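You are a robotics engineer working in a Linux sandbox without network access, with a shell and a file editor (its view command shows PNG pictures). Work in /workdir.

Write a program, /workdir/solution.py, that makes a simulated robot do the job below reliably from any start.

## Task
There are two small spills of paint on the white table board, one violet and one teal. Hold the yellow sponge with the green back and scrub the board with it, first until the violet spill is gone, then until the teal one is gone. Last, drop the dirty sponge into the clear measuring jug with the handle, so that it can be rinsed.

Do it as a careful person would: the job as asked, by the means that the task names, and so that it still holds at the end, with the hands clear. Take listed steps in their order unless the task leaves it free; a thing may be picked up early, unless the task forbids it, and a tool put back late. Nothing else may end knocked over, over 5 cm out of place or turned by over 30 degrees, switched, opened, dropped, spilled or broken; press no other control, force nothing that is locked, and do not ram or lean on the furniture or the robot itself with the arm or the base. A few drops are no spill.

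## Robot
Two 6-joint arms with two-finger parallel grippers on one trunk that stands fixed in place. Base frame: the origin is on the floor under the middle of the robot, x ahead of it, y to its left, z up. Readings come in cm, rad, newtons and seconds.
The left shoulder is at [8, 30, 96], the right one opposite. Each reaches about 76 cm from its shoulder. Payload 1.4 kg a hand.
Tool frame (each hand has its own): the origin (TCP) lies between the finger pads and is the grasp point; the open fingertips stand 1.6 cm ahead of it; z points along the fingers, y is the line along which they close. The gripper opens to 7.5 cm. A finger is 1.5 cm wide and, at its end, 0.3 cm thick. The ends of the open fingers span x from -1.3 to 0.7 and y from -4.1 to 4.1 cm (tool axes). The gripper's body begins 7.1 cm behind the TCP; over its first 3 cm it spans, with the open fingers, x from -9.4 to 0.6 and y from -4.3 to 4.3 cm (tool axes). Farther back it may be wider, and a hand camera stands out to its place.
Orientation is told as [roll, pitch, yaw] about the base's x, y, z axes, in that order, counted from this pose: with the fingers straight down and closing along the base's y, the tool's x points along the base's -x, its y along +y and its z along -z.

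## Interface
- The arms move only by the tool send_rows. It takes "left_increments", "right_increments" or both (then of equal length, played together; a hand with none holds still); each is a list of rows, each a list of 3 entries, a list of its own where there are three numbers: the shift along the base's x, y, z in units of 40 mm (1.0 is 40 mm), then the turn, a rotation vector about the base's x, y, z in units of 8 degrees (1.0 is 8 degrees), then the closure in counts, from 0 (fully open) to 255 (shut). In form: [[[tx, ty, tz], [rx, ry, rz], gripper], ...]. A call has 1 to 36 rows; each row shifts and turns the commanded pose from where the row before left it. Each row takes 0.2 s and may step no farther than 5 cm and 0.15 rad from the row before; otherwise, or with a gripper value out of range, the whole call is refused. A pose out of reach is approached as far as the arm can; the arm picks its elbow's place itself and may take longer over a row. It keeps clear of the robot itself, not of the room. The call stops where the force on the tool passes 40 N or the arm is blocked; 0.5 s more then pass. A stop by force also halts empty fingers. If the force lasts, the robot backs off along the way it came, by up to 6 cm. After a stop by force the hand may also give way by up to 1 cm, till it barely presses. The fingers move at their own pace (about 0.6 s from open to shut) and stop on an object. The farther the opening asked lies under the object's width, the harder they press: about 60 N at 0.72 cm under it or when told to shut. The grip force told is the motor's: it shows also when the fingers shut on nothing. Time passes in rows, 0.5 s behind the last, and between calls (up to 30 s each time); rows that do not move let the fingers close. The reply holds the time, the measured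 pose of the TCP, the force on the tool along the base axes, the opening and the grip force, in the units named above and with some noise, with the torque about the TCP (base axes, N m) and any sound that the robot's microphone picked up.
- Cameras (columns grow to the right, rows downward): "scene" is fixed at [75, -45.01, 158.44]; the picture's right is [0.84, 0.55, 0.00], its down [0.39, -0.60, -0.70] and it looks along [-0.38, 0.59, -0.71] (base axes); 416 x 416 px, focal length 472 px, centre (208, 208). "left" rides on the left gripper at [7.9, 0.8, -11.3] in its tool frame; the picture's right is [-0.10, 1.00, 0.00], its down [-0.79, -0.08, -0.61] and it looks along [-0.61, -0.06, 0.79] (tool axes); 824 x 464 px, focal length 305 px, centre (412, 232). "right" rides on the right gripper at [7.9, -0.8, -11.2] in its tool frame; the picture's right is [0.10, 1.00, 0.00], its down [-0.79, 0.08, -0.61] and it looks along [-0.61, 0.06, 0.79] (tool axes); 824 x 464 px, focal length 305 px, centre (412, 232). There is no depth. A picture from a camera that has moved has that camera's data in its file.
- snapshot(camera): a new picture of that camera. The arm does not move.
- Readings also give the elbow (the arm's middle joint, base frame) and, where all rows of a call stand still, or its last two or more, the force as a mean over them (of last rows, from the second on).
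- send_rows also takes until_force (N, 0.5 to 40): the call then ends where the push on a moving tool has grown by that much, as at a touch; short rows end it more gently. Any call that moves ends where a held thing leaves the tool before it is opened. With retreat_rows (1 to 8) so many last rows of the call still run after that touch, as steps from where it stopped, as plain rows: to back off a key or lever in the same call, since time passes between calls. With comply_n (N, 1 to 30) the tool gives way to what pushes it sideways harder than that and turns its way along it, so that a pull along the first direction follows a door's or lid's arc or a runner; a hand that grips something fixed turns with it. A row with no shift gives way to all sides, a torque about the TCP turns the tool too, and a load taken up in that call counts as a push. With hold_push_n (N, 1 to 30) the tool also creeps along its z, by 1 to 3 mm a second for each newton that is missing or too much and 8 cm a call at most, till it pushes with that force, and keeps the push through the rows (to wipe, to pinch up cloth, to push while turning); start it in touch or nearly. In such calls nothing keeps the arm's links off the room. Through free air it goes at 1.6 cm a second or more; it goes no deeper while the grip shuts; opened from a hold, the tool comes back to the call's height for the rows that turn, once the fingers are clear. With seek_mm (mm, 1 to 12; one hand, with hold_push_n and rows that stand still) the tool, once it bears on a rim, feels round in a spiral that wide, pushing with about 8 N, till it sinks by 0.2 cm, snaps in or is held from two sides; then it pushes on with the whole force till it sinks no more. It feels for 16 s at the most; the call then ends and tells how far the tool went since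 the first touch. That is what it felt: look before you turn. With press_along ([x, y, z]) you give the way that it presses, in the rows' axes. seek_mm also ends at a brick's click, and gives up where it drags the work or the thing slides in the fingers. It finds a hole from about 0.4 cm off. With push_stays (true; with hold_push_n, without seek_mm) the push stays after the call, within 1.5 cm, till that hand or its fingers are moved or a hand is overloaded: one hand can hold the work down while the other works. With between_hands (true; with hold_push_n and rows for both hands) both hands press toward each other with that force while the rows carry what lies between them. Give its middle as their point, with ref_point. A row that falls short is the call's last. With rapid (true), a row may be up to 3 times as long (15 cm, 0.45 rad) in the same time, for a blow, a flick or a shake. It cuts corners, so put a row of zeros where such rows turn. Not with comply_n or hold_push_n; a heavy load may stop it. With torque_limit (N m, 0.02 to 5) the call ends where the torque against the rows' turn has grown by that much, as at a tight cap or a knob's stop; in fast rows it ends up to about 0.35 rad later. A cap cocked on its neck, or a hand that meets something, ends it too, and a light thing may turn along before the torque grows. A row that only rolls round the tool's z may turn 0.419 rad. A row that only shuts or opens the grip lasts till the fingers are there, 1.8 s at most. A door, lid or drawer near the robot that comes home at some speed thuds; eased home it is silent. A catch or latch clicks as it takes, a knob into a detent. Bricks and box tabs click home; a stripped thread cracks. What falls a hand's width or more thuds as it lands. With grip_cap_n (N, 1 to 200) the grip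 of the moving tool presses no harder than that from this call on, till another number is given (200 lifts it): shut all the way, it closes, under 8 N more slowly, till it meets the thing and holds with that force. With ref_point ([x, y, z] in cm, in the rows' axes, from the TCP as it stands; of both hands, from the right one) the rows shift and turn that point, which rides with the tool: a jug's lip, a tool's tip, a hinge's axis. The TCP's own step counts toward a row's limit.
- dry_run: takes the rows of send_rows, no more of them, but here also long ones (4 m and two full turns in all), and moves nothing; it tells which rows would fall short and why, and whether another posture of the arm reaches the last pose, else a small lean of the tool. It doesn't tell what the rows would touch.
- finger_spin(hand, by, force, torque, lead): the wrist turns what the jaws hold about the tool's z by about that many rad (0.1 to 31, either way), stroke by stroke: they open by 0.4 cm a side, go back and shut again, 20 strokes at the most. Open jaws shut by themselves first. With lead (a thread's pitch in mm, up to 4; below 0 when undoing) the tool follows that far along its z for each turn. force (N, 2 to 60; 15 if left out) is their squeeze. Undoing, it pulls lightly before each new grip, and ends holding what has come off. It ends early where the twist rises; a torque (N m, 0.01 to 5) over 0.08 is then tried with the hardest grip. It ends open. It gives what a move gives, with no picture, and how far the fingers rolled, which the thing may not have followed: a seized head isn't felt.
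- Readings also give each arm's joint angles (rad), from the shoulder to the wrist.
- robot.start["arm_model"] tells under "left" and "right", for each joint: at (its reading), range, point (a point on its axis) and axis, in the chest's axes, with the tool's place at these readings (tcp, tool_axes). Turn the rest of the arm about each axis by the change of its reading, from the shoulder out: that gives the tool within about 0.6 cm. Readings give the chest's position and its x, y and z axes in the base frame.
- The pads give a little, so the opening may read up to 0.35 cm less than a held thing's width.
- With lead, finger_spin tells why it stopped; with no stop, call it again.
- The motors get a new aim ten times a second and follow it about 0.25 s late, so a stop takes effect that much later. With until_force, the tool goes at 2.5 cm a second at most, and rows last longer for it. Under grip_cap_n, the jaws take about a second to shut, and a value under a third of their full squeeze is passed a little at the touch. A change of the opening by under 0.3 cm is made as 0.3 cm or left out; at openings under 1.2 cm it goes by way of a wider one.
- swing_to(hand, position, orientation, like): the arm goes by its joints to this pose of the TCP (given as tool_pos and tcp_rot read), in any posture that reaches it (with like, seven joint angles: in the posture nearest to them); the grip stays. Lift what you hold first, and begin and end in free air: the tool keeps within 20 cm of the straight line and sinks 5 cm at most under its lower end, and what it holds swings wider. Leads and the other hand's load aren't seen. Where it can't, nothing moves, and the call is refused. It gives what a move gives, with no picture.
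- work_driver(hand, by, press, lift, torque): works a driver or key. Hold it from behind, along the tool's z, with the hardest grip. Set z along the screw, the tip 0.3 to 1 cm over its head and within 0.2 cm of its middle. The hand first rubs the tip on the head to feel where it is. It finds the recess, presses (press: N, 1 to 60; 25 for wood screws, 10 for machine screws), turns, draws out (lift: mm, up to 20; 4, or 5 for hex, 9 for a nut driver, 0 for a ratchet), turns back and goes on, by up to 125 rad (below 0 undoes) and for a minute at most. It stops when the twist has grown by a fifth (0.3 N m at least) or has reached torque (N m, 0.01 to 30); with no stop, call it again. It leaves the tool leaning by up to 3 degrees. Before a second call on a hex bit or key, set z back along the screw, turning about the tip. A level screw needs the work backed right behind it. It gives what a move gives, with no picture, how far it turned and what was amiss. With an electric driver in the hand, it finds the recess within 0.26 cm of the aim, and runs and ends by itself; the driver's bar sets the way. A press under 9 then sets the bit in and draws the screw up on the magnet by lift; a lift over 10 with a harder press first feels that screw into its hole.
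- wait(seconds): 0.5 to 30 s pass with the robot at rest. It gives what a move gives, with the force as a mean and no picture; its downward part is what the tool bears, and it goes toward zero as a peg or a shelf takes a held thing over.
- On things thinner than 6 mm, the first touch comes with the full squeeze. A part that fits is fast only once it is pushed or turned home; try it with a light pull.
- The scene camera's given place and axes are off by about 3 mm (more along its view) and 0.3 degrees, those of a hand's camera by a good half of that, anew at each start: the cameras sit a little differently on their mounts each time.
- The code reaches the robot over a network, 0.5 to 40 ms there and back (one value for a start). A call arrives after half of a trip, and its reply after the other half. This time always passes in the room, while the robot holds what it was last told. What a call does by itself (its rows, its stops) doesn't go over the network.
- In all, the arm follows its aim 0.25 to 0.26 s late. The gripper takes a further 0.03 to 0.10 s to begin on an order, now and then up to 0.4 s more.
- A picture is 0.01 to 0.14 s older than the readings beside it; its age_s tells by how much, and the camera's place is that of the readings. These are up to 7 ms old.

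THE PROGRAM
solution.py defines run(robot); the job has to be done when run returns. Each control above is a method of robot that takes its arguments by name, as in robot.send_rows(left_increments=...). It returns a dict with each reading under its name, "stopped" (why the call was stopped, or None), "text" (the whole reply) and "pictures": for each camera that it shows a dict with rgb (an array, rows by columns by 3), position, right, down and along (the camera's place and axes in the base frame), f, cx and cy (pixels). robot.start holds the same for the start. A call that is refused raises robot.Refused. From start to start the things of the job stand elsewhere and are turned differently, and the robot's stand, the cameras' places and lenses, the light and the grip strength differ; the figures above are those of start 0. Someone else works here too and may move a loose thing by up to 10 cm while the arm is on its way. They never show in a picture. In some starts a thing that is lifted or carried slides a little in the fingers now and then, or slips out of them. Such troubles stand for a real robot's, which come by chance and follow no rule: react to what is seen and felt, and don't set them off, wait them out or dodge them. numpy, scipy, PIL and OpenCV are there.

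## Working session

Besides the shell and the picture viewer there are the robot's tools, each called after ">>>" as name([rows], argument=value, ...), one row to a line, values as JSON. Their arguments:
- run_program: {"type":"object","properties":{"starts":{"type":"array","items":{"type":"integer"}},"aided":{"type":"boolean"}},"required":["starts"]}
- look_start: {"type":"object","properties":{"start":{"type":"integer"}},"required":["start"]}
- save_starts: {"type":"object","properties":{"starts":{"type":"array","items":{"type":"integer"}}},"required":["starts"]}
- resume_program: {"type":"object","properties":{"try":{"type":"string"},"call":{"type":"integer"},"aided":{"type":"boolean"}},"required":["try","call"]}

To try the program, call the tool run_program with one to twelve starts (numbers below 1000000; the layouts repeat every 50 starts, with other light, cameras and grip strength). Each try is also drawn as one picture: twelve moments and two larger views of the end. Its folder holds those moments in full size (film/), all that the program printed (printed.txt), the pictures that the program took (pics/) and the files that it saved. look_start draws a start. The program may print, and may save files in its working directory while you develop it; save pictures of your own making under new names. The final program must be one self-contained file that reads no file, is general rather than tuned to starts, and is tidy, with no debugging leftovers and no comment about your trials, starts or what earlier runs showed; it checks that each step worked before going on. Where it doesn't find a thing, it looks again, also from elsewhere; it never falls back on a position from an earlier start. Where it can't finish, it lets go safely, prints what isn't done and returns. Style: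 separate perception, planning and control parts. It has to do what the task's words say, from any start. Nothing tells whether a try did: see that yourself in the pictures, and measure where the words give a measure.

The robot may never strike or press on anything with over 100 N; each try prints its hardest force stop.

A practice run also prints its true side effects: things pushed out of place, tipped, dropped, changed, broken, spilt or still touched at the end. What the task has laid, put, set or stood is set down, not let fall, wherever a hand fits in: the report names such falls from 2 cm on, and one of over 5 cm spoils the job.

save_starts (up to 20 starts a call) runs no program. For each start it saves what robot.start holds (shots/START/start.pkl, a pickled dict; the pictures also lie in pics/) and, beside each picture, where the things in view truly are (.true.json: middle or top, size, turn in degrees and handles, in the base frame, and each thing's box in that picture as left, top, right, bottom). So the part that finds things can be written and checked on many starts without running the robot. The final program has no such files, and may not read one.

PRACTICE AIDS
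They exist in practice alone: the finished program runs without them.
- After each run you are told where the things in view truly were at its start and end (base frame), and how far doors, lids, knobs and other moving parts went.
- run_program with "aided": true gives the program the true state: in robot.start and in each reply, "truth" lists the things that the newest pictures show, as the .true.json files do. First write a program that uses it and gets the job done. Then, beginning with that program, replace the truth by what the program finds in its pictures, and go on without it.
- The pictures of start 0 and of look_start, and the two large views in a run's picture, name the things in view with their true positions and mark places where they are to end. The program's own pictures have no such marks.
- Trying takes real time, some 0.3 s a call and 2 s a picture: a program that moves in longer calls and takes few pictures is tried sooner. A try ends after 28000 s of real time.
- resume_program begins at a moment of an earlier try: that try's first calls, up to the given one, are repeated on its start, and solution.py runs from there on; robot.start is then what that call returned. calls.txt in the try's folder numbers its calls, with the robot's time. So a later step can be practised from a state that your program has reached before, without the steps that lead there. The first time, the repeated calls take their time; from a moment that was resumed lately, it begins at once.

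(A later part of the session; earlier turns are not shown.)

```bash
cd /workdir && ls -la . src runs && cat src/a_head.py
```

```text
.:
total 100
drwxr-xr-x  8 agent agent  4096 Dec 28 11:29 .
drwxr-xr-x 22 root  root   4096 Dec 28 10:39 ..
-rw-r--r--  1 agent agent  2773 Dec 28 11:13 cal1.py
-rw-r--r--  1 agent agent  2069 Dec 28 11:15 cal2.py
-rw-r--r--  1 agent agent  1498 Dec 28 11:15 cal3.py
-rw-r--r--  1 agent agent  1273 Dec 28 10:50 devlib.py
-rw-r--r--  1 agent agent  1569 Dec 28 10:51 exp_base.py
-rw-r--r--  1 agent agent  1960 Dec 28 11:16 jug1.py
-rw-r--r--  1 agent agent   538 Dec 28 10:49 montage.py
-rw-r--r--  1 agent agent   694 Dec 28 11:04 mp.py
-rw-r--r--  1 agent agent 21821 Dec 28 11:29 perc.py
drwxr-xr-x  2 agent agent  4096 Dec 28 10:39 pics
drwxr-xr-x  7 agent agent  4096 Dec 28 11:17 runs
drwxr-xr-x 22 agent agent  4096 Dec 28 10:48 shots
-rw-r--r--  1 agent agent  2650 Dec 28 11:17 solution.py
-rw-r--r--  1 agent agent  2578 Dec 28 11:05 spfit.py
drwxr-xr-x  2 agent agent  4096 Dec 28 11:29 src
drwxr-xr-x  3 agent agent  4096 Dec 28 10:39 start0
-rw-r--r--  1 agent agent  1017 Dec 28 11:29 t_perc.py
drwxr-xr-x  2 agent agent  4096 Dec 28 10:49 tmp

runs:
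total 28
drwxr-xr-x 7 agent agent 4096 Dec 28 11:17 .
drwxr-xr-x 8 agent agent 4096 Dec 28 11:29 ..
drwxr-xr-x 4 agent agent 4096 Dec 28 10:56 002_start2
drwxr-xr-x 4 agent agent 4096 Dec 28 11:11 003_start14
drwxr-xr-x 4 agent agent 4096 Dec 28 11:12 003_start19
drwxr-xr-x 4 agent agent 4096 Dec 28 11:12 003_start2
drwxr-xr-x 4 agent agent 4096 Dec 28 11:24 004_start14

src:
total 32
drwxr-xr-x 2 agent agent  4096 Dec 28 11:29 .
drwxr-xr-x 8 agent agent  4096 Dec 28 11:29 ..
-rw-r--r-- 1 agent agent  3502 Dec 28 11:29 a_head.py
-rw-r--r-- 1 agent agent 18319 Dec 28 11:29 b_perception.py
"""Scrub the violet and then the teal spill off the board, and drop the sponge into the jug.

Lengths are in cm and angles in rad. A pose is a 4 x 4 matrix in the base frame as the
scene camera sees it. The arms' own readings are centimetres and degrees off that frame,
so each arm is calibrated on the things that its hand camera sees.
"""
from dataclasses import dataclass, replace
from functools import cached_property
from itertools import product

import cv2
import numpy as np
from scipy.optimize import least_squares
from scipy.spatial.transform import Rotation

BOARD_Z = 76.0
WORK_AREA = (22.0, 86.0, -42.0, 42.0)       # x from, x to, y from, y to
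SPONGE_SIZE = np.array([9.1, 6.15, 3.2])
SPONGE_BACK = 0.9                           # thickness of the green layer
JUG_HEIGHT = 14.5
JUG_FOOT_RADIUS, JUG_RIM_RADIUS, JUG_MOUTH_RADIUS = 4.9, 6.0, 5.7
JUG_HANDLE_RADIUS = 10.2                    # from the jug's axis to the handle's outside
RIM_Z = BOARD_Z + JUG_HEIGHT
OPEN, PINCHED = 7.5, 3.2                    # finger openings
COLOURS = ("violet", "teal")
UP = np.array([0.0, 0.0, 1.0])
deg = np.radians


class Setback(Exception):
    """A step did not work out; it may be tried again after a fresh look."""


# ======================================================================================
# Geometry
# ======================================================================================

def pose(axes=np.eye(3), position=(0.0, 0.0, 0.0)):
    matrix = np.eye(4)
    matrix[:3, :3], matrix[:3, 3] = axes, position
    return matrix


def turn(vector):
    return cv2.Rodrigues(np.asarray(vector, float))[0]


def carry(frame, points):
    return np.asarray(points) @ frame[:3, :3].T + frame[:3, 3]


def moved(frame, shift, spin=(0.0, 0.0, 0.0)):
    """The pose shifted, and turned about its own origin, along the base axes."""
    return pose(turn(spin) @ frame[:3, :3], frame[:3, 3] + shift)


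def step_between(start, end):
    """The shift and the rotation vector that take one pose to the other."""
    spin = Rotation.from_matrix(end[:3, :3] @ start[:3, :3].T).as_rotvec()
    return end[:3, 3] - start[:3, 3], spin


def is_near(first, second, distance, angle):
    shift, spin = step_between(first, second)
    return np.linalg.norm(shift) <= distance and np.linalg.norm(spin) <= angle


def interpolate(start, end, distance, angle):
    """Poses on the straight way to the end, no farther apart than the given steps."""
    shift, spin = step_between(start, end)
    count = int(max(np.linalg.norm(shift) / distance, np.linalg.norm(spin) / angle)) + 1
    return [moved(start, shift * k / count, spin * k / count) for k in range(1, count + 1)]


def heading(angle):
    return np.array([np.cos(angle), np.sin(angle), 0.0])


def on_board(xy, height=0.0):
    return np.array([xy[0], xy[1], BOARD_Z + height])


def hand_axes(yaw, tilt, lean=0.0):
    """Tool axes for fingers that point down, then swing by tilt towards the heading yaw."""
    return Rotation.from_euler("xyz", [lean, -tilt, yaw]).as_matrix() @ np.diag([-1.0, 1.0, -1.0])


def box_corners(half):
    return np.array(list(product((-1, 1), repeat=3))) * half


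def square_grid(centre, radius, step):
    offsets = np.arange(-radius, radius + step / 2, step)
    return np.stack(np.meshgrid(centre[0] + offsets, centre[1] + offsets, indexing="ij"), -1)


def in_work_area(xy):
    x0, x1, y0, y1 = WORK_AREA
    return (x0 <= xy[..., 0]) & (xy[..., 0] <= x1) & (y0 <= xy[..., 1]) & (xy[..., 1] <= y1)
```

```bash
cd /workdir && cat src/b_perception.py
```

```text
# ======================================================================================
# Perception
# ======================================================================================

def disc(radius):
    return cv2.getStructuringElement(cv2.MORPH_ELLIPSE, (2 * radius + 1, 2 * radius + 1))


def grown(mask, radius):
    return cv2.dilate(mask.astype(np.uint8), disc(radius)) > 0


def despeckled(mask):
    return cv2.morphologyEx(mask.astype(np.uint8), cv2.MORPH_OPEN, np.ones((3, 3))) > 0


def blobs(mask, least_pixels):
    count, labels, stats, _ = cv2.connectedComponentsWithStats(mask.astype(np.uint8))
    return [labels == k for k in range(1, count) if stats[k, cv2.CC_STAT_AREA] >= least_pixels]


def pixels_of(mask):
    return np.argwhere(mask)[:, ::-1] + 0.5


class View:
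    """A picture with its camera's pose, and a note of where the robot blocks the sight."""

    def __init__(self, picture, correction=np.eye(4), balls=(), own_hand=None):
        axes = np.column_stack([picture[name] for name in ("right", "down", "along")])
        self.correction = correction
        self.frame = correction @ pose(axes, picture["position"])
        self.eye = self.frame[:3, 3]
        self.rgb = np.asarray(picture["rgb"])
        self.focal = picture["f"]
        self.centre = np.array([picture["cx"], picture["cy"]])
        self.balls, self.own_hand = balls, own_hand

    def depth(self, points):
        return (points - self.eye) @ self.frame[:3, 2]

    def project(self, points):
        local = (points - self.eye) @ self.frame[:3, :3]
        return self.centre + self.focal * local[..., :2] / np.maximum(local[..., 2:], 0.5)

    def rays(self, pixels):
        flat = (pixels - self.centre) / self.focal
        rays = flat @ self.frame[:3, :2].T + self.frame[:3, 2]
        return rays / np.linalg.norm(rays, axis=-1, keepdims=True)

    def at_height(self, pixels, z):
        rays = self.rays(pixels)
        return self.eye + rays * (z - self.eye[2]) / np.minimum(rays[..., 2:], -1e-3)

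    def sample(self, image, points):
        """The image's values at a 2-D array of points; NaN outside the picture."""
        pixels = (self.project(points) - 0.5).astype(np.float32)
        return cv2.remap(image, pixels[..., 0], pixels[..., 1], cv2.INTER_LINEAR,
                         borderValue=(np.nan,) * 3)

    @cached_property
    def colour(self):
        """The picture scaled so that the board is a neutral white of about 1."""
        few = self.rgb[::4, ::4].reshape(-1, 3).astype(np.float32)
        high, low = few.max(1), few.min(1)
        pale = few[(low > 0.75 * high) & (high > 90) & (high < 252)]
        pale = pale if len(pale) > 50 else few
        white = np.median(pale[pale.sum(1) >= np.median(pale.sum(1))], 0)
        return cv2.GaussianBlur((self.rgb + np.float32(2)) / (white + 2), (0, 0), 0.7)

    @cached_property
    def hsv(self):
        return cv2.split(cv2.cvtColor(self.colour, cv2.COLOR_RGB2HSV))

    @cached_property
    def green(self):
        hue, saturation, value = self.hsv
        return despeckled((hue > 85) & (hue < 168) & (saturation > 0.2) & (value > 0.08))

    @cached_property
    def sponge_coloured(self):
        hue, saturation, value = self.hsv
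        yellow = (hue > 42) & (hue <= 85) & (saturation > 0.33) & (value > 0.15)
        both = (yellow | self.green).astype(np.uint8)
        return despeckled(cv2.morphologyEx(both, cv2.MORPH_CLOSE, np.ones((3, 3))))

    @cached_property
    def dark(self):
        """Pixels of the robot's dark grey."""
        _, saturation, value = self.hsv
        return despeckled((value < 0.36) & (saturation < 0.25) & ~self.sponge_coloured)

    @cached_property
    def blocked(self):
        """Pixels that the arms may cover."""
        mask = np.zeros(self.rgb.shape[:2], np.uint8)
        for ball in self.balls:
            depth = self.depth(ball[:3])
            if depth > ball[3]:
                middle = self.project(ball[:3]).round().astype(int).tolist()
                cv2.circle(mask, middle, int(self.focal * ball[3] / depth), 1, -1)
        if self.own_hand is not None:
            cv2.fillConvexPoly(mask, cv2.convexHull(self.project(self.own_hand).astype(np.int32)), 1)
        return mask > 0

    @cached_property
    def log_colour(self):
        """The logarithm of the colour; NaN where the arms or the sponge are in the way."""
        hidden = self.blocked | grown(self.sponge_coloured, 2)
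        return np.where(hidden[..., None], np.float32(np.nan), np.log(self.colour))

    @cached_property
    def shade(self):
        return self.log_colour.mean(2)

    def board_map(self, grid):
        """The log colour of the board at a grid of places, as seen from straight above."""
        return self.sample(self.log_colour, np.dstack([grid, np.full(grid.shape[:2], BOARD_Z)]))


# ---- The sponge ----------------------------------------------------------------------

def rounded_slab(bottom, top, radius=0.6, bevel=0.18):
    """Points on a layer of the sponge, in the sponge's own axes (z towards its back)."""
    arc = np.linspace(0, np.pi / 2, 4)
    rings = ((bottom, bevel), (bottom + bevel, 0), (top - bevel, 0), (top, bevel))
    return np.array([[sx * (SPONGE_SIZE[0] / 2 - radius + (radius - inset) * np.cos(a)),
                      sy * (SPONGE_SIZE[1] / 2 - radius + (radius - inset) * np.sin(a)), z]
                     for (z, inset), sx, sy, a in product(rings, (-1, 1), (-1, 1), arc)])


SEAM_Z = SPONGE_SIZE[2] / 2 - SPONGE_BACK
WHOLE_SLAB = rounded_slab(-SPONGE_SIZE[2] / 2, SPONGE_SIZE[2] / 2)
GREEN_SLAB = rounded_slab(SEAM_Z, SPONGE_SIZE[2] / 2)
YELLOW_SLAB = rounded_slab(-SPONGE_SIZE[2] / 2, SEAM_Z)
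WAYS_TO_LIE = (np.eye(3), turn([np.pi, 0, 0]), turn([np.pi / 2, 0, 0]), turn([0, np.pi / 2, 0]))


@dataclass(frozen=True)
class Sponge:
    frame: np.ndarray       # at its middle, with z upwards when it rests on the board
    lie: np.ndarray         # its own axes within that frame

    @property
    def centre(self):
        return self.frame[:3, 3]

    @property
    def half(self):
        return np.abs(self.lie) @ SPONGE_SIZE / 2

    @property
    def corners(self):
        return carry(self.frame, box_corners(self.half))

    def turned(self, angle):
        """The same sponge, described in a frame that is turned about its z."""
        spin = turn(UP * angle)
        return Sponge(self.frame @ pose(spin), spin.T @ self.lie)

    def outlines(self, view):
        """Hulls in the picture of the whole and of the nearer layer; and if that is green."""
        own = self.frame @ pose(self.lie)
        green_nearer = (view.eye - self.centre) @ own[:3, 2] > SEAM_Z
        slabs = (WHOLE_SLAB, GREEN_SLAB if green_nearer else YELLOW_SLAB)
        hulls = [view.project(carry(own, slab)) for slab in slabs]
        return [h[cv2.convexHull(h.astype(np.float32), returnPoints=False)[:, 0]]
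                for h in hulls], green_nearer


def distance_outside(hull, points):
    edges = np.roll(hull, -1, 0) - hull
    normals = edges[:, ::-1] * [1, -1] / (np.linalg.norm(edges, axis=1, keepdims=True) + 1e-9)
    if np.sum((hull.mean(0) - hull) * normals) > 0:
        normals = -normals
    return (points @ normals.T - np.sum(hull * normals, 1)).max(1)


class SpongePatch:
    """A green and yellow patch of a picture, to which the sponge's shape is fitted."""

    def __init__(self, view, mask):
        self.view, self.mask = view, mask
        self.green = mask & view.green
        self.middle = pixels_of(mask).mean(0)

    @cached_property
    def edges(self):
        """Free outline points of the whole, of its yellow part and of its green part."""
        cut_off = grown(self.view.dark, 3)
        cut_off[:2], cut_off[-2:], cut_off[:, :2], cut_off[:, -2:] = True, True, True, True
        found = []
        for mask in (self.mask, despeckled(self.mask & ~self.green), self.green):
            lines = cv2.findContours(mask.astype(np.uint8), cv2.RETR_EXTERNAL, cv2.CHAIN_APPROX_NONE)[0]
            line = max(lines, key=len)[:, 0] if lines else np.zeros((0, 2), int)
            line = line[~cut_off[line[:, 1], line[:, 0]]]
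            found.append(line[::1 + len(line) // 200] + 0.5)
        return found

    def agreement(self, sponge):
        """The share (0 to 1) of the pixels on which the shape and the patch agree."""
        (whole, layer), green_nearer = sponge.outlines(self.view)
        drawn = np.zeros(self.mask.shape, np.uint8)
        for hull, green in ((whole, not green_nearer), (layer, green_nearer)):
            cv2.fillConvexPoly(drawn, np.round((hull - 0.5) * 8).astype(np.int32), 1 + int(green), shift=3)
        counted = self.mask | ((drawn > 0) & ~self.view.dark)
        return np.mean(drawn[counted] == self.mask[counted] * (1 + self.green[counted]))

    def fit(self, guess, lift_spread, tilt_spread):
        """The pose near the guess whose outlines lie best on those of the patch."""
        spread = np.array([5.0, 5.0, lift_spread, tilt_spread, tilt_spread, 0.5])
        layer_edge = self.edges[1 + int(guess.outlines(self.view)[1])]

        def candidate(change):
            return replace(guess, frame=moved(guess.frame, change[:3], change[3:]))

        def misfit(change):
            (whole, layer), _ = candidate(change).outlines(self.view)
            return np.concatenate([distance_outside(whole, self.edges[0]) + 0.5,
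                                   distance_outside(layer, layer_edge) + 0.5, change / spread])

        change = np.zeros(6)
        for softness in (15.0, 1.0):
            change = least_squares(misfit, change, loss="soft_l1", f_scale=softness,
                                   x_scale=np.minimum(spread, [1, 1, 1, 0.1, 0.1, 0.1]), max_nfev=25).x
        return candidate(change)

    def resting_sponge(self):
        """The best fit among the ways in which the sponge can rest on the board."""
        fits = []
        for lie in WAYS_TO_LIE:
            centre = self.view.at_height(self.middle, BOARD_Z + Sponge(np.eye(4), lie).half[2])
            guesses = [Sponge(pose(turn(UP * yaw), centre), lie) for yaw in deg(np.arange(0, 360, 20))]
            fits.append(self.fit(max(guesses, key=self.agreement), 0.005, 0.001))
            if self.agreement(fits[-1]) > 0.85:
                break
        return max(fits, key=self.agreement)


def sponge_patches(view):
    """Patches over the work area that have about the sponge's size and its green."""
    patches = []
    for mask in blobs(view.sponge_coloured, 60):
        patch = SpongePatch(view, mask)
        place = view.at_height(patch.middle, BOARD_Z + 2)
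        area = mask.sum() * (view.depth(place) / view.focal) ** 2
        if in_work_area(place) and 8 < area < 160 and patch.green.mean() > 0.03 * mask.mean():
            patches.append(patch)
    return patches


def find_sponge(view, least_agreement=0.75):
    """The sponge where it rests on the board, or None."""
    fits = [(patch, patch.resting_sponge()) for patch in sponge_patches(view)]
    scored = [(patch.agreement(sponge), sponge) for patch, sponge in fits]
    score, sponge = max(scored, key=lambda pair: pair[0], default=(0, None))
    return sponge if score >= least_agreement else None


def track_sponge(view, expected, least_agreement=0.8):
    """The sponge's full pose as a hand camera sees it near the expected one, or None."""
    target = view.project(expected.centre)
    patches = [SpongePatch(view, mask) for mask in blobs(view.sponge_coloured, 300)]
    patches = [patch for patch in patches if patch.green.any()]
    if not patches:
        return None
    patch = min(patches, key=lambda p: np.linalg.norm(p.middle - target) / p.mask.sum() ** 0.5)
    sponge = patch.fit(expected, 3.0, 0.1)
    return sponge if patch.agreement(sponge) >= least_agreement else None


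def locate_sponge_in_space(views):
    """Where the sight lines to the sponge cross, however it lies; None without two of them."""
    lines = []
    for view in views:
        patches = sponge_patches(view)
        if patches:
            lines.append((view.eye, view.rays(max(patches, key=lambda p: p.green.sum()).middle)))
    if len(lines) < 2:
        return None
    across = [np.eye(3) - np.outer(ray, ray) for _, ray in lines]
    point = np.linalg.lstsq(np.vstack(across), np.hstack([a @ eye for a, (eye, _) in zip(across, lines)]),
                            rcond=None)[0]
    misses = [np.linalg.norm(a @ (point - eye)) for a, (eye, _) in zip(across, lines)]
    return point if max(misses) < 4.0 else None


# ---- The paint -----------------------------------------------------------------------

MAP_STEP = 0.15


@dataclass(frozen=True)
class Spill:
    centre: np.ndarray
    radius: float
    whole: bool             # seen with nothing in the way


def tint(log_colour, colour):
    """How strongly a log colour leans towards violet or teal."""
    red, green, blue = np.moveaxis(log_colour, -1, 0)
    if colour == "violet":
        return np.minimum(blue - green, 3 * (red - green) + 0.03)
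    return np.minimum(green - red, 1.5 * (blue - red)) - 2 * np.maximum(np.abs(blue - green) - 0.2, 0)


def find_spill(view, colour):
    """The puddle of that colour on the white board, or None.

    Glare can whiten all but a puddle's edge, so the hull of the tinted pixels is taken.
    """
    x0, x1, y0, y1 = WORK_AREA
    grid = square_grid([(x0 + x1) / 2, (y0 + y1) / 2], max(x1 - x0, y1 - y0) / 2, MAP_STEP)
    board = view.board_map(grid)
    unseen = np.isnan(board[..., 0])
    board = np.nan_to_num(board)
    strength = tint(board, colour) * in_work_area(grid)
    white = (board.min(2) > -0.55) & (np.ptp(board, axis=2) < 0.16)
    tinted = (strength > 0.07) & (board.max(2) > -1.6)
    best, best_weight = None, 0.0
    for blob in blobs(grown(tinted, 4), 400):
        hull = cv2.convexHull(np.argwhere(blob & tinted)[:, ::-1].astype(np.int32))
        inside = cv2.fillConvexPoly(np.zeros(blob.shape, np.uint8), hull, 1) > 0
        ring = grown(inside, 12) & ~grown(inside, 5) & ~unseen
        area = inside.sum() * MAP_STEP ** 2
        weight = np.minimum(strength[blob & tinted], 0.4).sum()
        if 5 < area < 70 and ring.any() and white[ring].mean() > 0.7 and weight > best_weight:
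            centre = grid[inside].mean(0)
            radius = np.linalg.norm(grid[inside] - centre, axis=1).max()
            if radius < 6.5:
                best, best_weight = Spill(centre, radius, not unseen[grown(inside, 3)].any()), weight
    return best


def smooth_known(values, known, sigma):
    weight = cv2.GaussianBlur(known.astype(np.float32), (0, 0), sigma) + 1e-6
    total = cv2.GaussianBlur(np.where(known[..., None], values, 0).astype(np.float32), (0, 0), sigma)
    return total / weight[..., None]


def paint_left(before, after, spill, colour, grid):
    """Masks on the grid: where paint or a smear is left, and where that could be judged.

    The board is compared with a picture from before the scrubbing, with the puddle painted
    out, so that old stains and shadows do not count.
    """
    old, new = before.board_map(grid), after.board_map(grid)
    puddle = np.linalg.norm(grid - spill.centre, axis=-1) < spill.radius + 1.0
    old_known = (old.min(2) > -0.9) & ~puddle
    old = np.where(old_known[..., None], old, smooth_known(old, old_known, 1.5 / MAP_STEP))
    judged = ~grown(np.isnan(new[..., 0]) | ~(old_known | puddle), 3)
    new = cv2.GaussianBlur(np.where(np.isnan(new), old, new), (0, 0), 1.0)
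    old = cv2.GaussianBlur(old, (0, 0), 1.0)
    calm = judged & (np.abs(new - old).max(2) < 0.3)
    new = new - smooth_known(new - old, calm, 4.0 / MAP_STEP)
    slack = disc(int(0.6 / MAP_STEP))
    darker = cv2.erode(old.mean(2), slack) - new.mean(2)
    tinted = tint(new, colour) - cv2.dilate(tint(old, colour), slack)
    marks = judged & ((darker > 0.05) | (tinted > 0.05))
    return sum(blobs(marks, 0.12 / MAP_STEP ** 2), np.zeros_like(marks)), judged


# ---- The jug -------------------------------------------------------------------------

def jug_evidence(view, places, reach):
    """How well a clear jug fits at each place: the sum of its outline's marks, and their number.

    The clear wall darkens what lies behind it by a few per cent, in a sharp step.
    """
    towards = view.eye[:2] - places
    azimuth = np.arctan2(towards[:, 1:], towards[:, :1])
    flare = JUG_RIM_RADIUS - JUG_FOOT_RADIUS
    grazing = JUG_FOOT_RADIUS + flare * (view.eye[2] - BOARD_Z) / JUG_HEIGHT
    spread = np.arccos(np.clip(grazing / np.linalg.norm(towards, axis=1, keepdims=True), -1, 1))
    front, side, back = np.linspace(-1, 1, 16), np.linspace(0.05, 0.95, 12), np.linspace(-1, 1, 18)
    angle = azimuth + np.hstack([spread * front, spread + 0 * side, -spread + 0 * side,
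                                 np.pi + (np.pi - spread) * back])
    height = np.hstack([0 * front, side, side, 1 + 0 * back])

    def shade_at(offset):
        radius = JUG_FOOT_RADIUS + flare * height + offset
        return view.sample(view.shade, np.dstack([
            places[:, :1] + radius * np.cos(angle), places[:, 1:] + radius * np.sin(angle),
            np.broadcast_to(BOARD_Z + JUG_HEIGHT * height, angle.shape)]))

    deep, inner, outer, far = (shade_at(k * reach) for k in (-3, -1, 1, 3))
    step = outer - inner
    seen = ~np.isnan(step + deep + far)
    clutter = np.maximum(np.abs(far - outer) - 0.01, 0)
    marks = np.clip((np.minimum(step, outer - deep + 0.02) - np.sign(step) * np.minimum(clutter, np.abs(step)))
                    / 0.04, -0.5, 1)
    return np.where(seen & (np.abs(step) < 0.3), marks, 0).sum(1) / len(height), seen.mean(1)


def find_jug(view, near=None, least_score=0.45):
    """The place of the jug's axis and how sure that is (0 to 1), or (None, 0)."""
    x0, x1, y0, y1 = WORK_AREA
    centre, radius = (near, 12.0) if near is not None else ([(x0 + x1) / 2, (y0 + y1) / 2], (y1 - y0) / 2)
    for step, reach in ((0.5, 0.45), (0.1, 0.3)):
        places = square_grid(centre, radius, step).reshape(-1, 2)
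        places = places[in_work_area(places)]
        marks, seen = jug_evidence(view, places, reach)
        scores = marks / np.maximum(seen, 0.75)
        centre, radius = places[scores.argmax()], 0.6
    return (centre, scores.max()) if scores.max() >= least_score else (None, 0.0)
```

```bash
cd /workdir && cat devlib.py jug1.py t_perc.py exp_base.py
```

```text
import json,pickle,numpy as np,cv2
def load(s): return pickle.load(open(f'/workdir/shots/{s}/start.pkl','rb'))
def truth(s):
    th={}
    for c in ['scene','left','right']:
        for t in json.load(open(f'/workdir/shots/{s}/pics/000_{c}.true.json'))['things']:
            th.setdefault(t['name'],t)
    return th
def proj(p,P):
    d=np.asarray(P,float)-p['position']
    z=d@p['along']
    return np.stack([p['cx']+p['f']*(d@p['right'])/z,p['cy']+p['f']*(d@p['down'])/z],-1)
def back(p,uv,z):
    uv=np.asarray(uv,float)
    r=p['along']+((uv[...,0:1]-p['cx'])*p['right']+(uv[...,1:2]-p['cy'])*p['down'])/p['f']
    return p['position']+r*((z-p['position'][2])/r[...,2:3])
def jug_axis(t):
    a=np.radians(t['yaw']); return np.array(t['centre'][:2])-1.45*np.array([np.cos(a),np.sin(a)]),a
def ortho(p,z=76.0,x0=20,x1=90,y0=-45,y1=45,res=0.2):
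    X,Y=np.meshgrid(np.arange(x1,x0,-res),np.arange(y1,y0,-res),indexing='ij')
    uv=proj(p,np.stack([X,Y,np.full_like(X,z)],-1)).astype(np.float32)
    return cv2.remap(p['rgb'],uv[...,0]-.5,uv[...,1]-.5,cv2.INTER_LINEAR),X,Y
def loadpic(path):
    p=json.load(open(path+'.json'))
    p={k:(np.array(v) if isinstance(v,list) else v) for k,v in p.items()}
    p['rgb']=cv2.imread(path+'.png')[:,:,::-1].copy()
    return p
from devlib import *
from scipy import ndimage
Z0,Z1=76.,90.5
def lum(p,sig=.8): return cv2.GaussianBlur(np.log(p['rgb'].astype(np.float32).mean(2)+4),(0,0),sig)
def sample(L,p,P):
    uv=proj(p,P).astype(np.float32)-.5
    sh=uv.shape[:-1]; uv=uv.reshape(-1,sh[-1],2)
    return cv2.remap(L,uv[...,0],uv[...,1],cv2.INTER_LINEAR,borderValue=np.nan).reshape(sh)
def score(p,L,xy,dl=.35,rb=4.9,rt=6.):
    d=p['position'][:2]-xy; a=np.arctan2(d[:,1],d[:,0])[:,None]; D=np.hypot(*d.T)[:,None]
    al=np.arccos(np.clip((rb+(rt-rb)*(p['position'][2]-Z0)/(Z1-Z0))/D,-1,1))
    s=np.linspace(-1,1,14)[None]; t=np.linspace(.08,.92,10)[None]; b=np.linspace(-1,1,20)[None]
    phi=np.hstack([a+al*s,a+al+0*t,a-al+0*t,a+np.pi+(np.pi-al)*b,a+al*s*.8])
    h=np.hstack([0*s,t,t,1+0*b,1+0*s]); r=rb+(rt-rb)*h
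    sg=np.r_[np.ones(54),-.6*np.ones(14)]
    v=[sample(L,p,np.stack([xy[:,:1]+(r+e)*np.cos(phi),xy[:,1:]+(r+e)*np.sin(phi),Z0+(Z1-Z0)*h+0*phi],-1)) for e in(dl,-dl)]
    d=np.nan_to_num(v[0]-v[1]); d[np.abs(d)>.3]=0
    return (np.clip(d/.05,-1,1)*sg).sum(1)/np.abs(sg).sum()
def grid(c,r,st):
    g=np.arange(-r,r+1e-6,st); return np.stack(np.meshgrid(c[0]+g,c[1]+g,indexing='ij'),-1).reshape(-1,2)
if __name__=='__main__':
    for rb,rt in [(4.9,6.),(4.7,6.),(5.1,6.),(5.3,6),(5.1,5.8),(5.1,6.2)]:
        o=[]
        for s in range(20):
            p=load(s)['pictures']['scene']; j,a=jug_axis(truth(s)['measuring jug']); L=lum(p)
            o.append(score(p,L,grid(j,2,.1),.25,rb,rt).max())
        print(rb,rt,np.mean(o).round(3))
    for s in range(20):
        p=load(s)['pictures']['scene']; j,a=jug_axis(truth(s)['measuring jug']); L=lum(p)
        G=grid([55,5],40,.5); sc=score(p,L,G,.4,5.1); b=G[sc.argmax()]; far=np.linalg.norm(G-b,axis=1)>3
        G2=grid(b,1,.1); s2=score(p,L,G2,.25,5.1); b2=G2[s2.argmax()]
        print(s,(b2-j).round(1),sc.max().round(2),s2.max().round(2),'second',sc[far].max().round(2),G[far][sc[far].argmax()]-j.round(0))
import time,sys,perc as P
from devlib import *
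for s in range(20):
    d=load(s); th=truth(s); v=P.View(d['pictures']['scene']); t=time.time()
    sp=P.find_sponge(v,0); t1=time.time()-t
    c=np.array(th['sponge']['corners'])[:,:2]; e=max([c[1]-c[0],c[2]-c[1]],key=np.linalg.norm)
    o=f'{s} '
    if sp is not None:
        ag=max(p.agreement(sp) for p in P.sponge_patches(v))
        o+=f"sp {(sp.centre-th['sponge']['centre']).round(1)} {(np.degrees(np.arctan2(sp.frame[1,0],sp.frame[0,0])-np.arctan2(e[1],e[0]))+90)%180-90:.1f} ag {ag:.2f} up {sp.lie[2,2]:.0f} "
    for col in P.COLOURS:
        q=P.find_spill(v,col); o+=f'| {q.centre.round(1)} r{q.radius:.1f} ' if q else '| none '
    j,a=jug_axis(th['measuring jug']); b,sc=P.find_jug(v,None,0)
    G=P.square_grid([54,0],42,.5).reshape(-1,2); G=G[P.in_work_area(G)&(np.linalg.norm(G-j,axis=1)>3)]; m,se=P.jug_evidence(v,G,.45)
    print(o,'| jug',(b-j).round(1),round(float(sc),2),'2nd %.2f'%(m/np.maximum(se,.75)).max(),'t %.1f %.1f'%(t1,time.time()-t))
import numpy as np, cv2
from scipy.spatial.transform import Rotation as Rot
R0=np.diag([-1.,1,-1])
def rot(yaw,tilt,lean=0): return Rot.from_euler('xyz',[lean,-tilt,yaw]).as_matrix()@R0
def proj(p,P):
    d=np.asarray(P,float)-p['position']; z=d@p['along']
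    return np.stack([p['cx']+p['f']*(d@p['right'])/z,p['cy']+p['f']*(d@p['down'])/z],-1)
class Arm:
    def __init__(s,robot,side,state):
        s.robot=robot; s.side=side; s.st=state; s.grip=0
    @property
    def r(s): return s.st['r']
    @property
    def pos(s): return np.array(s.r[s.side+'_tool_pos'])
    @property
    def R(s): return Rot.from_euler('xyz',s.r[s.side+'_tcp_rot']).as_matrix()@R0
    def show(s,tag):
        r=s.r;k=s.side
        print(tag,'t',r['t'],'pos',r[k+'_tool_pos'],'rot',np.degrees(r[k+'_tcp_rot']).round(1),'F',r[k+'_force'],'T',r[k+'_torque'],'op',r[k+'_opening'],r[k+'_finger_force'],'q',r[k+'_joint angles'],'stop',r['stopped'],list(r.get('pictures',{})))
    def send(s,steps,tag='',**kw):
        rows=[[list(map(float,np.array(d)/4)),list(map(float,np.degrees(w)/8)),s.grip] for d,w in steps]
        s.st['r']=s.robot.send_rows(**{s.side+'_increments':rows},**kw)
        s.show(tag)
        return s.r
    def move(s,pos,R,v=2.5,tag='',**kw):
        d=np.array(pos)-s.pos; w=Rot.from_matrix(R@s.R.T).as_rotvec()
        n=int(max(1,np.ceil(max(np.linalg.norm(d)/v,np.linalg.norm(w)/0.12))))
        return s.send([(d/n,w/n)]*n,tag+' want %s'%np.round(pos,2),**kw)
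def true(r,name):
    for t in r.get('truth',[]):
        if t['name']==name: return t
Z=np.zeros(3)
```

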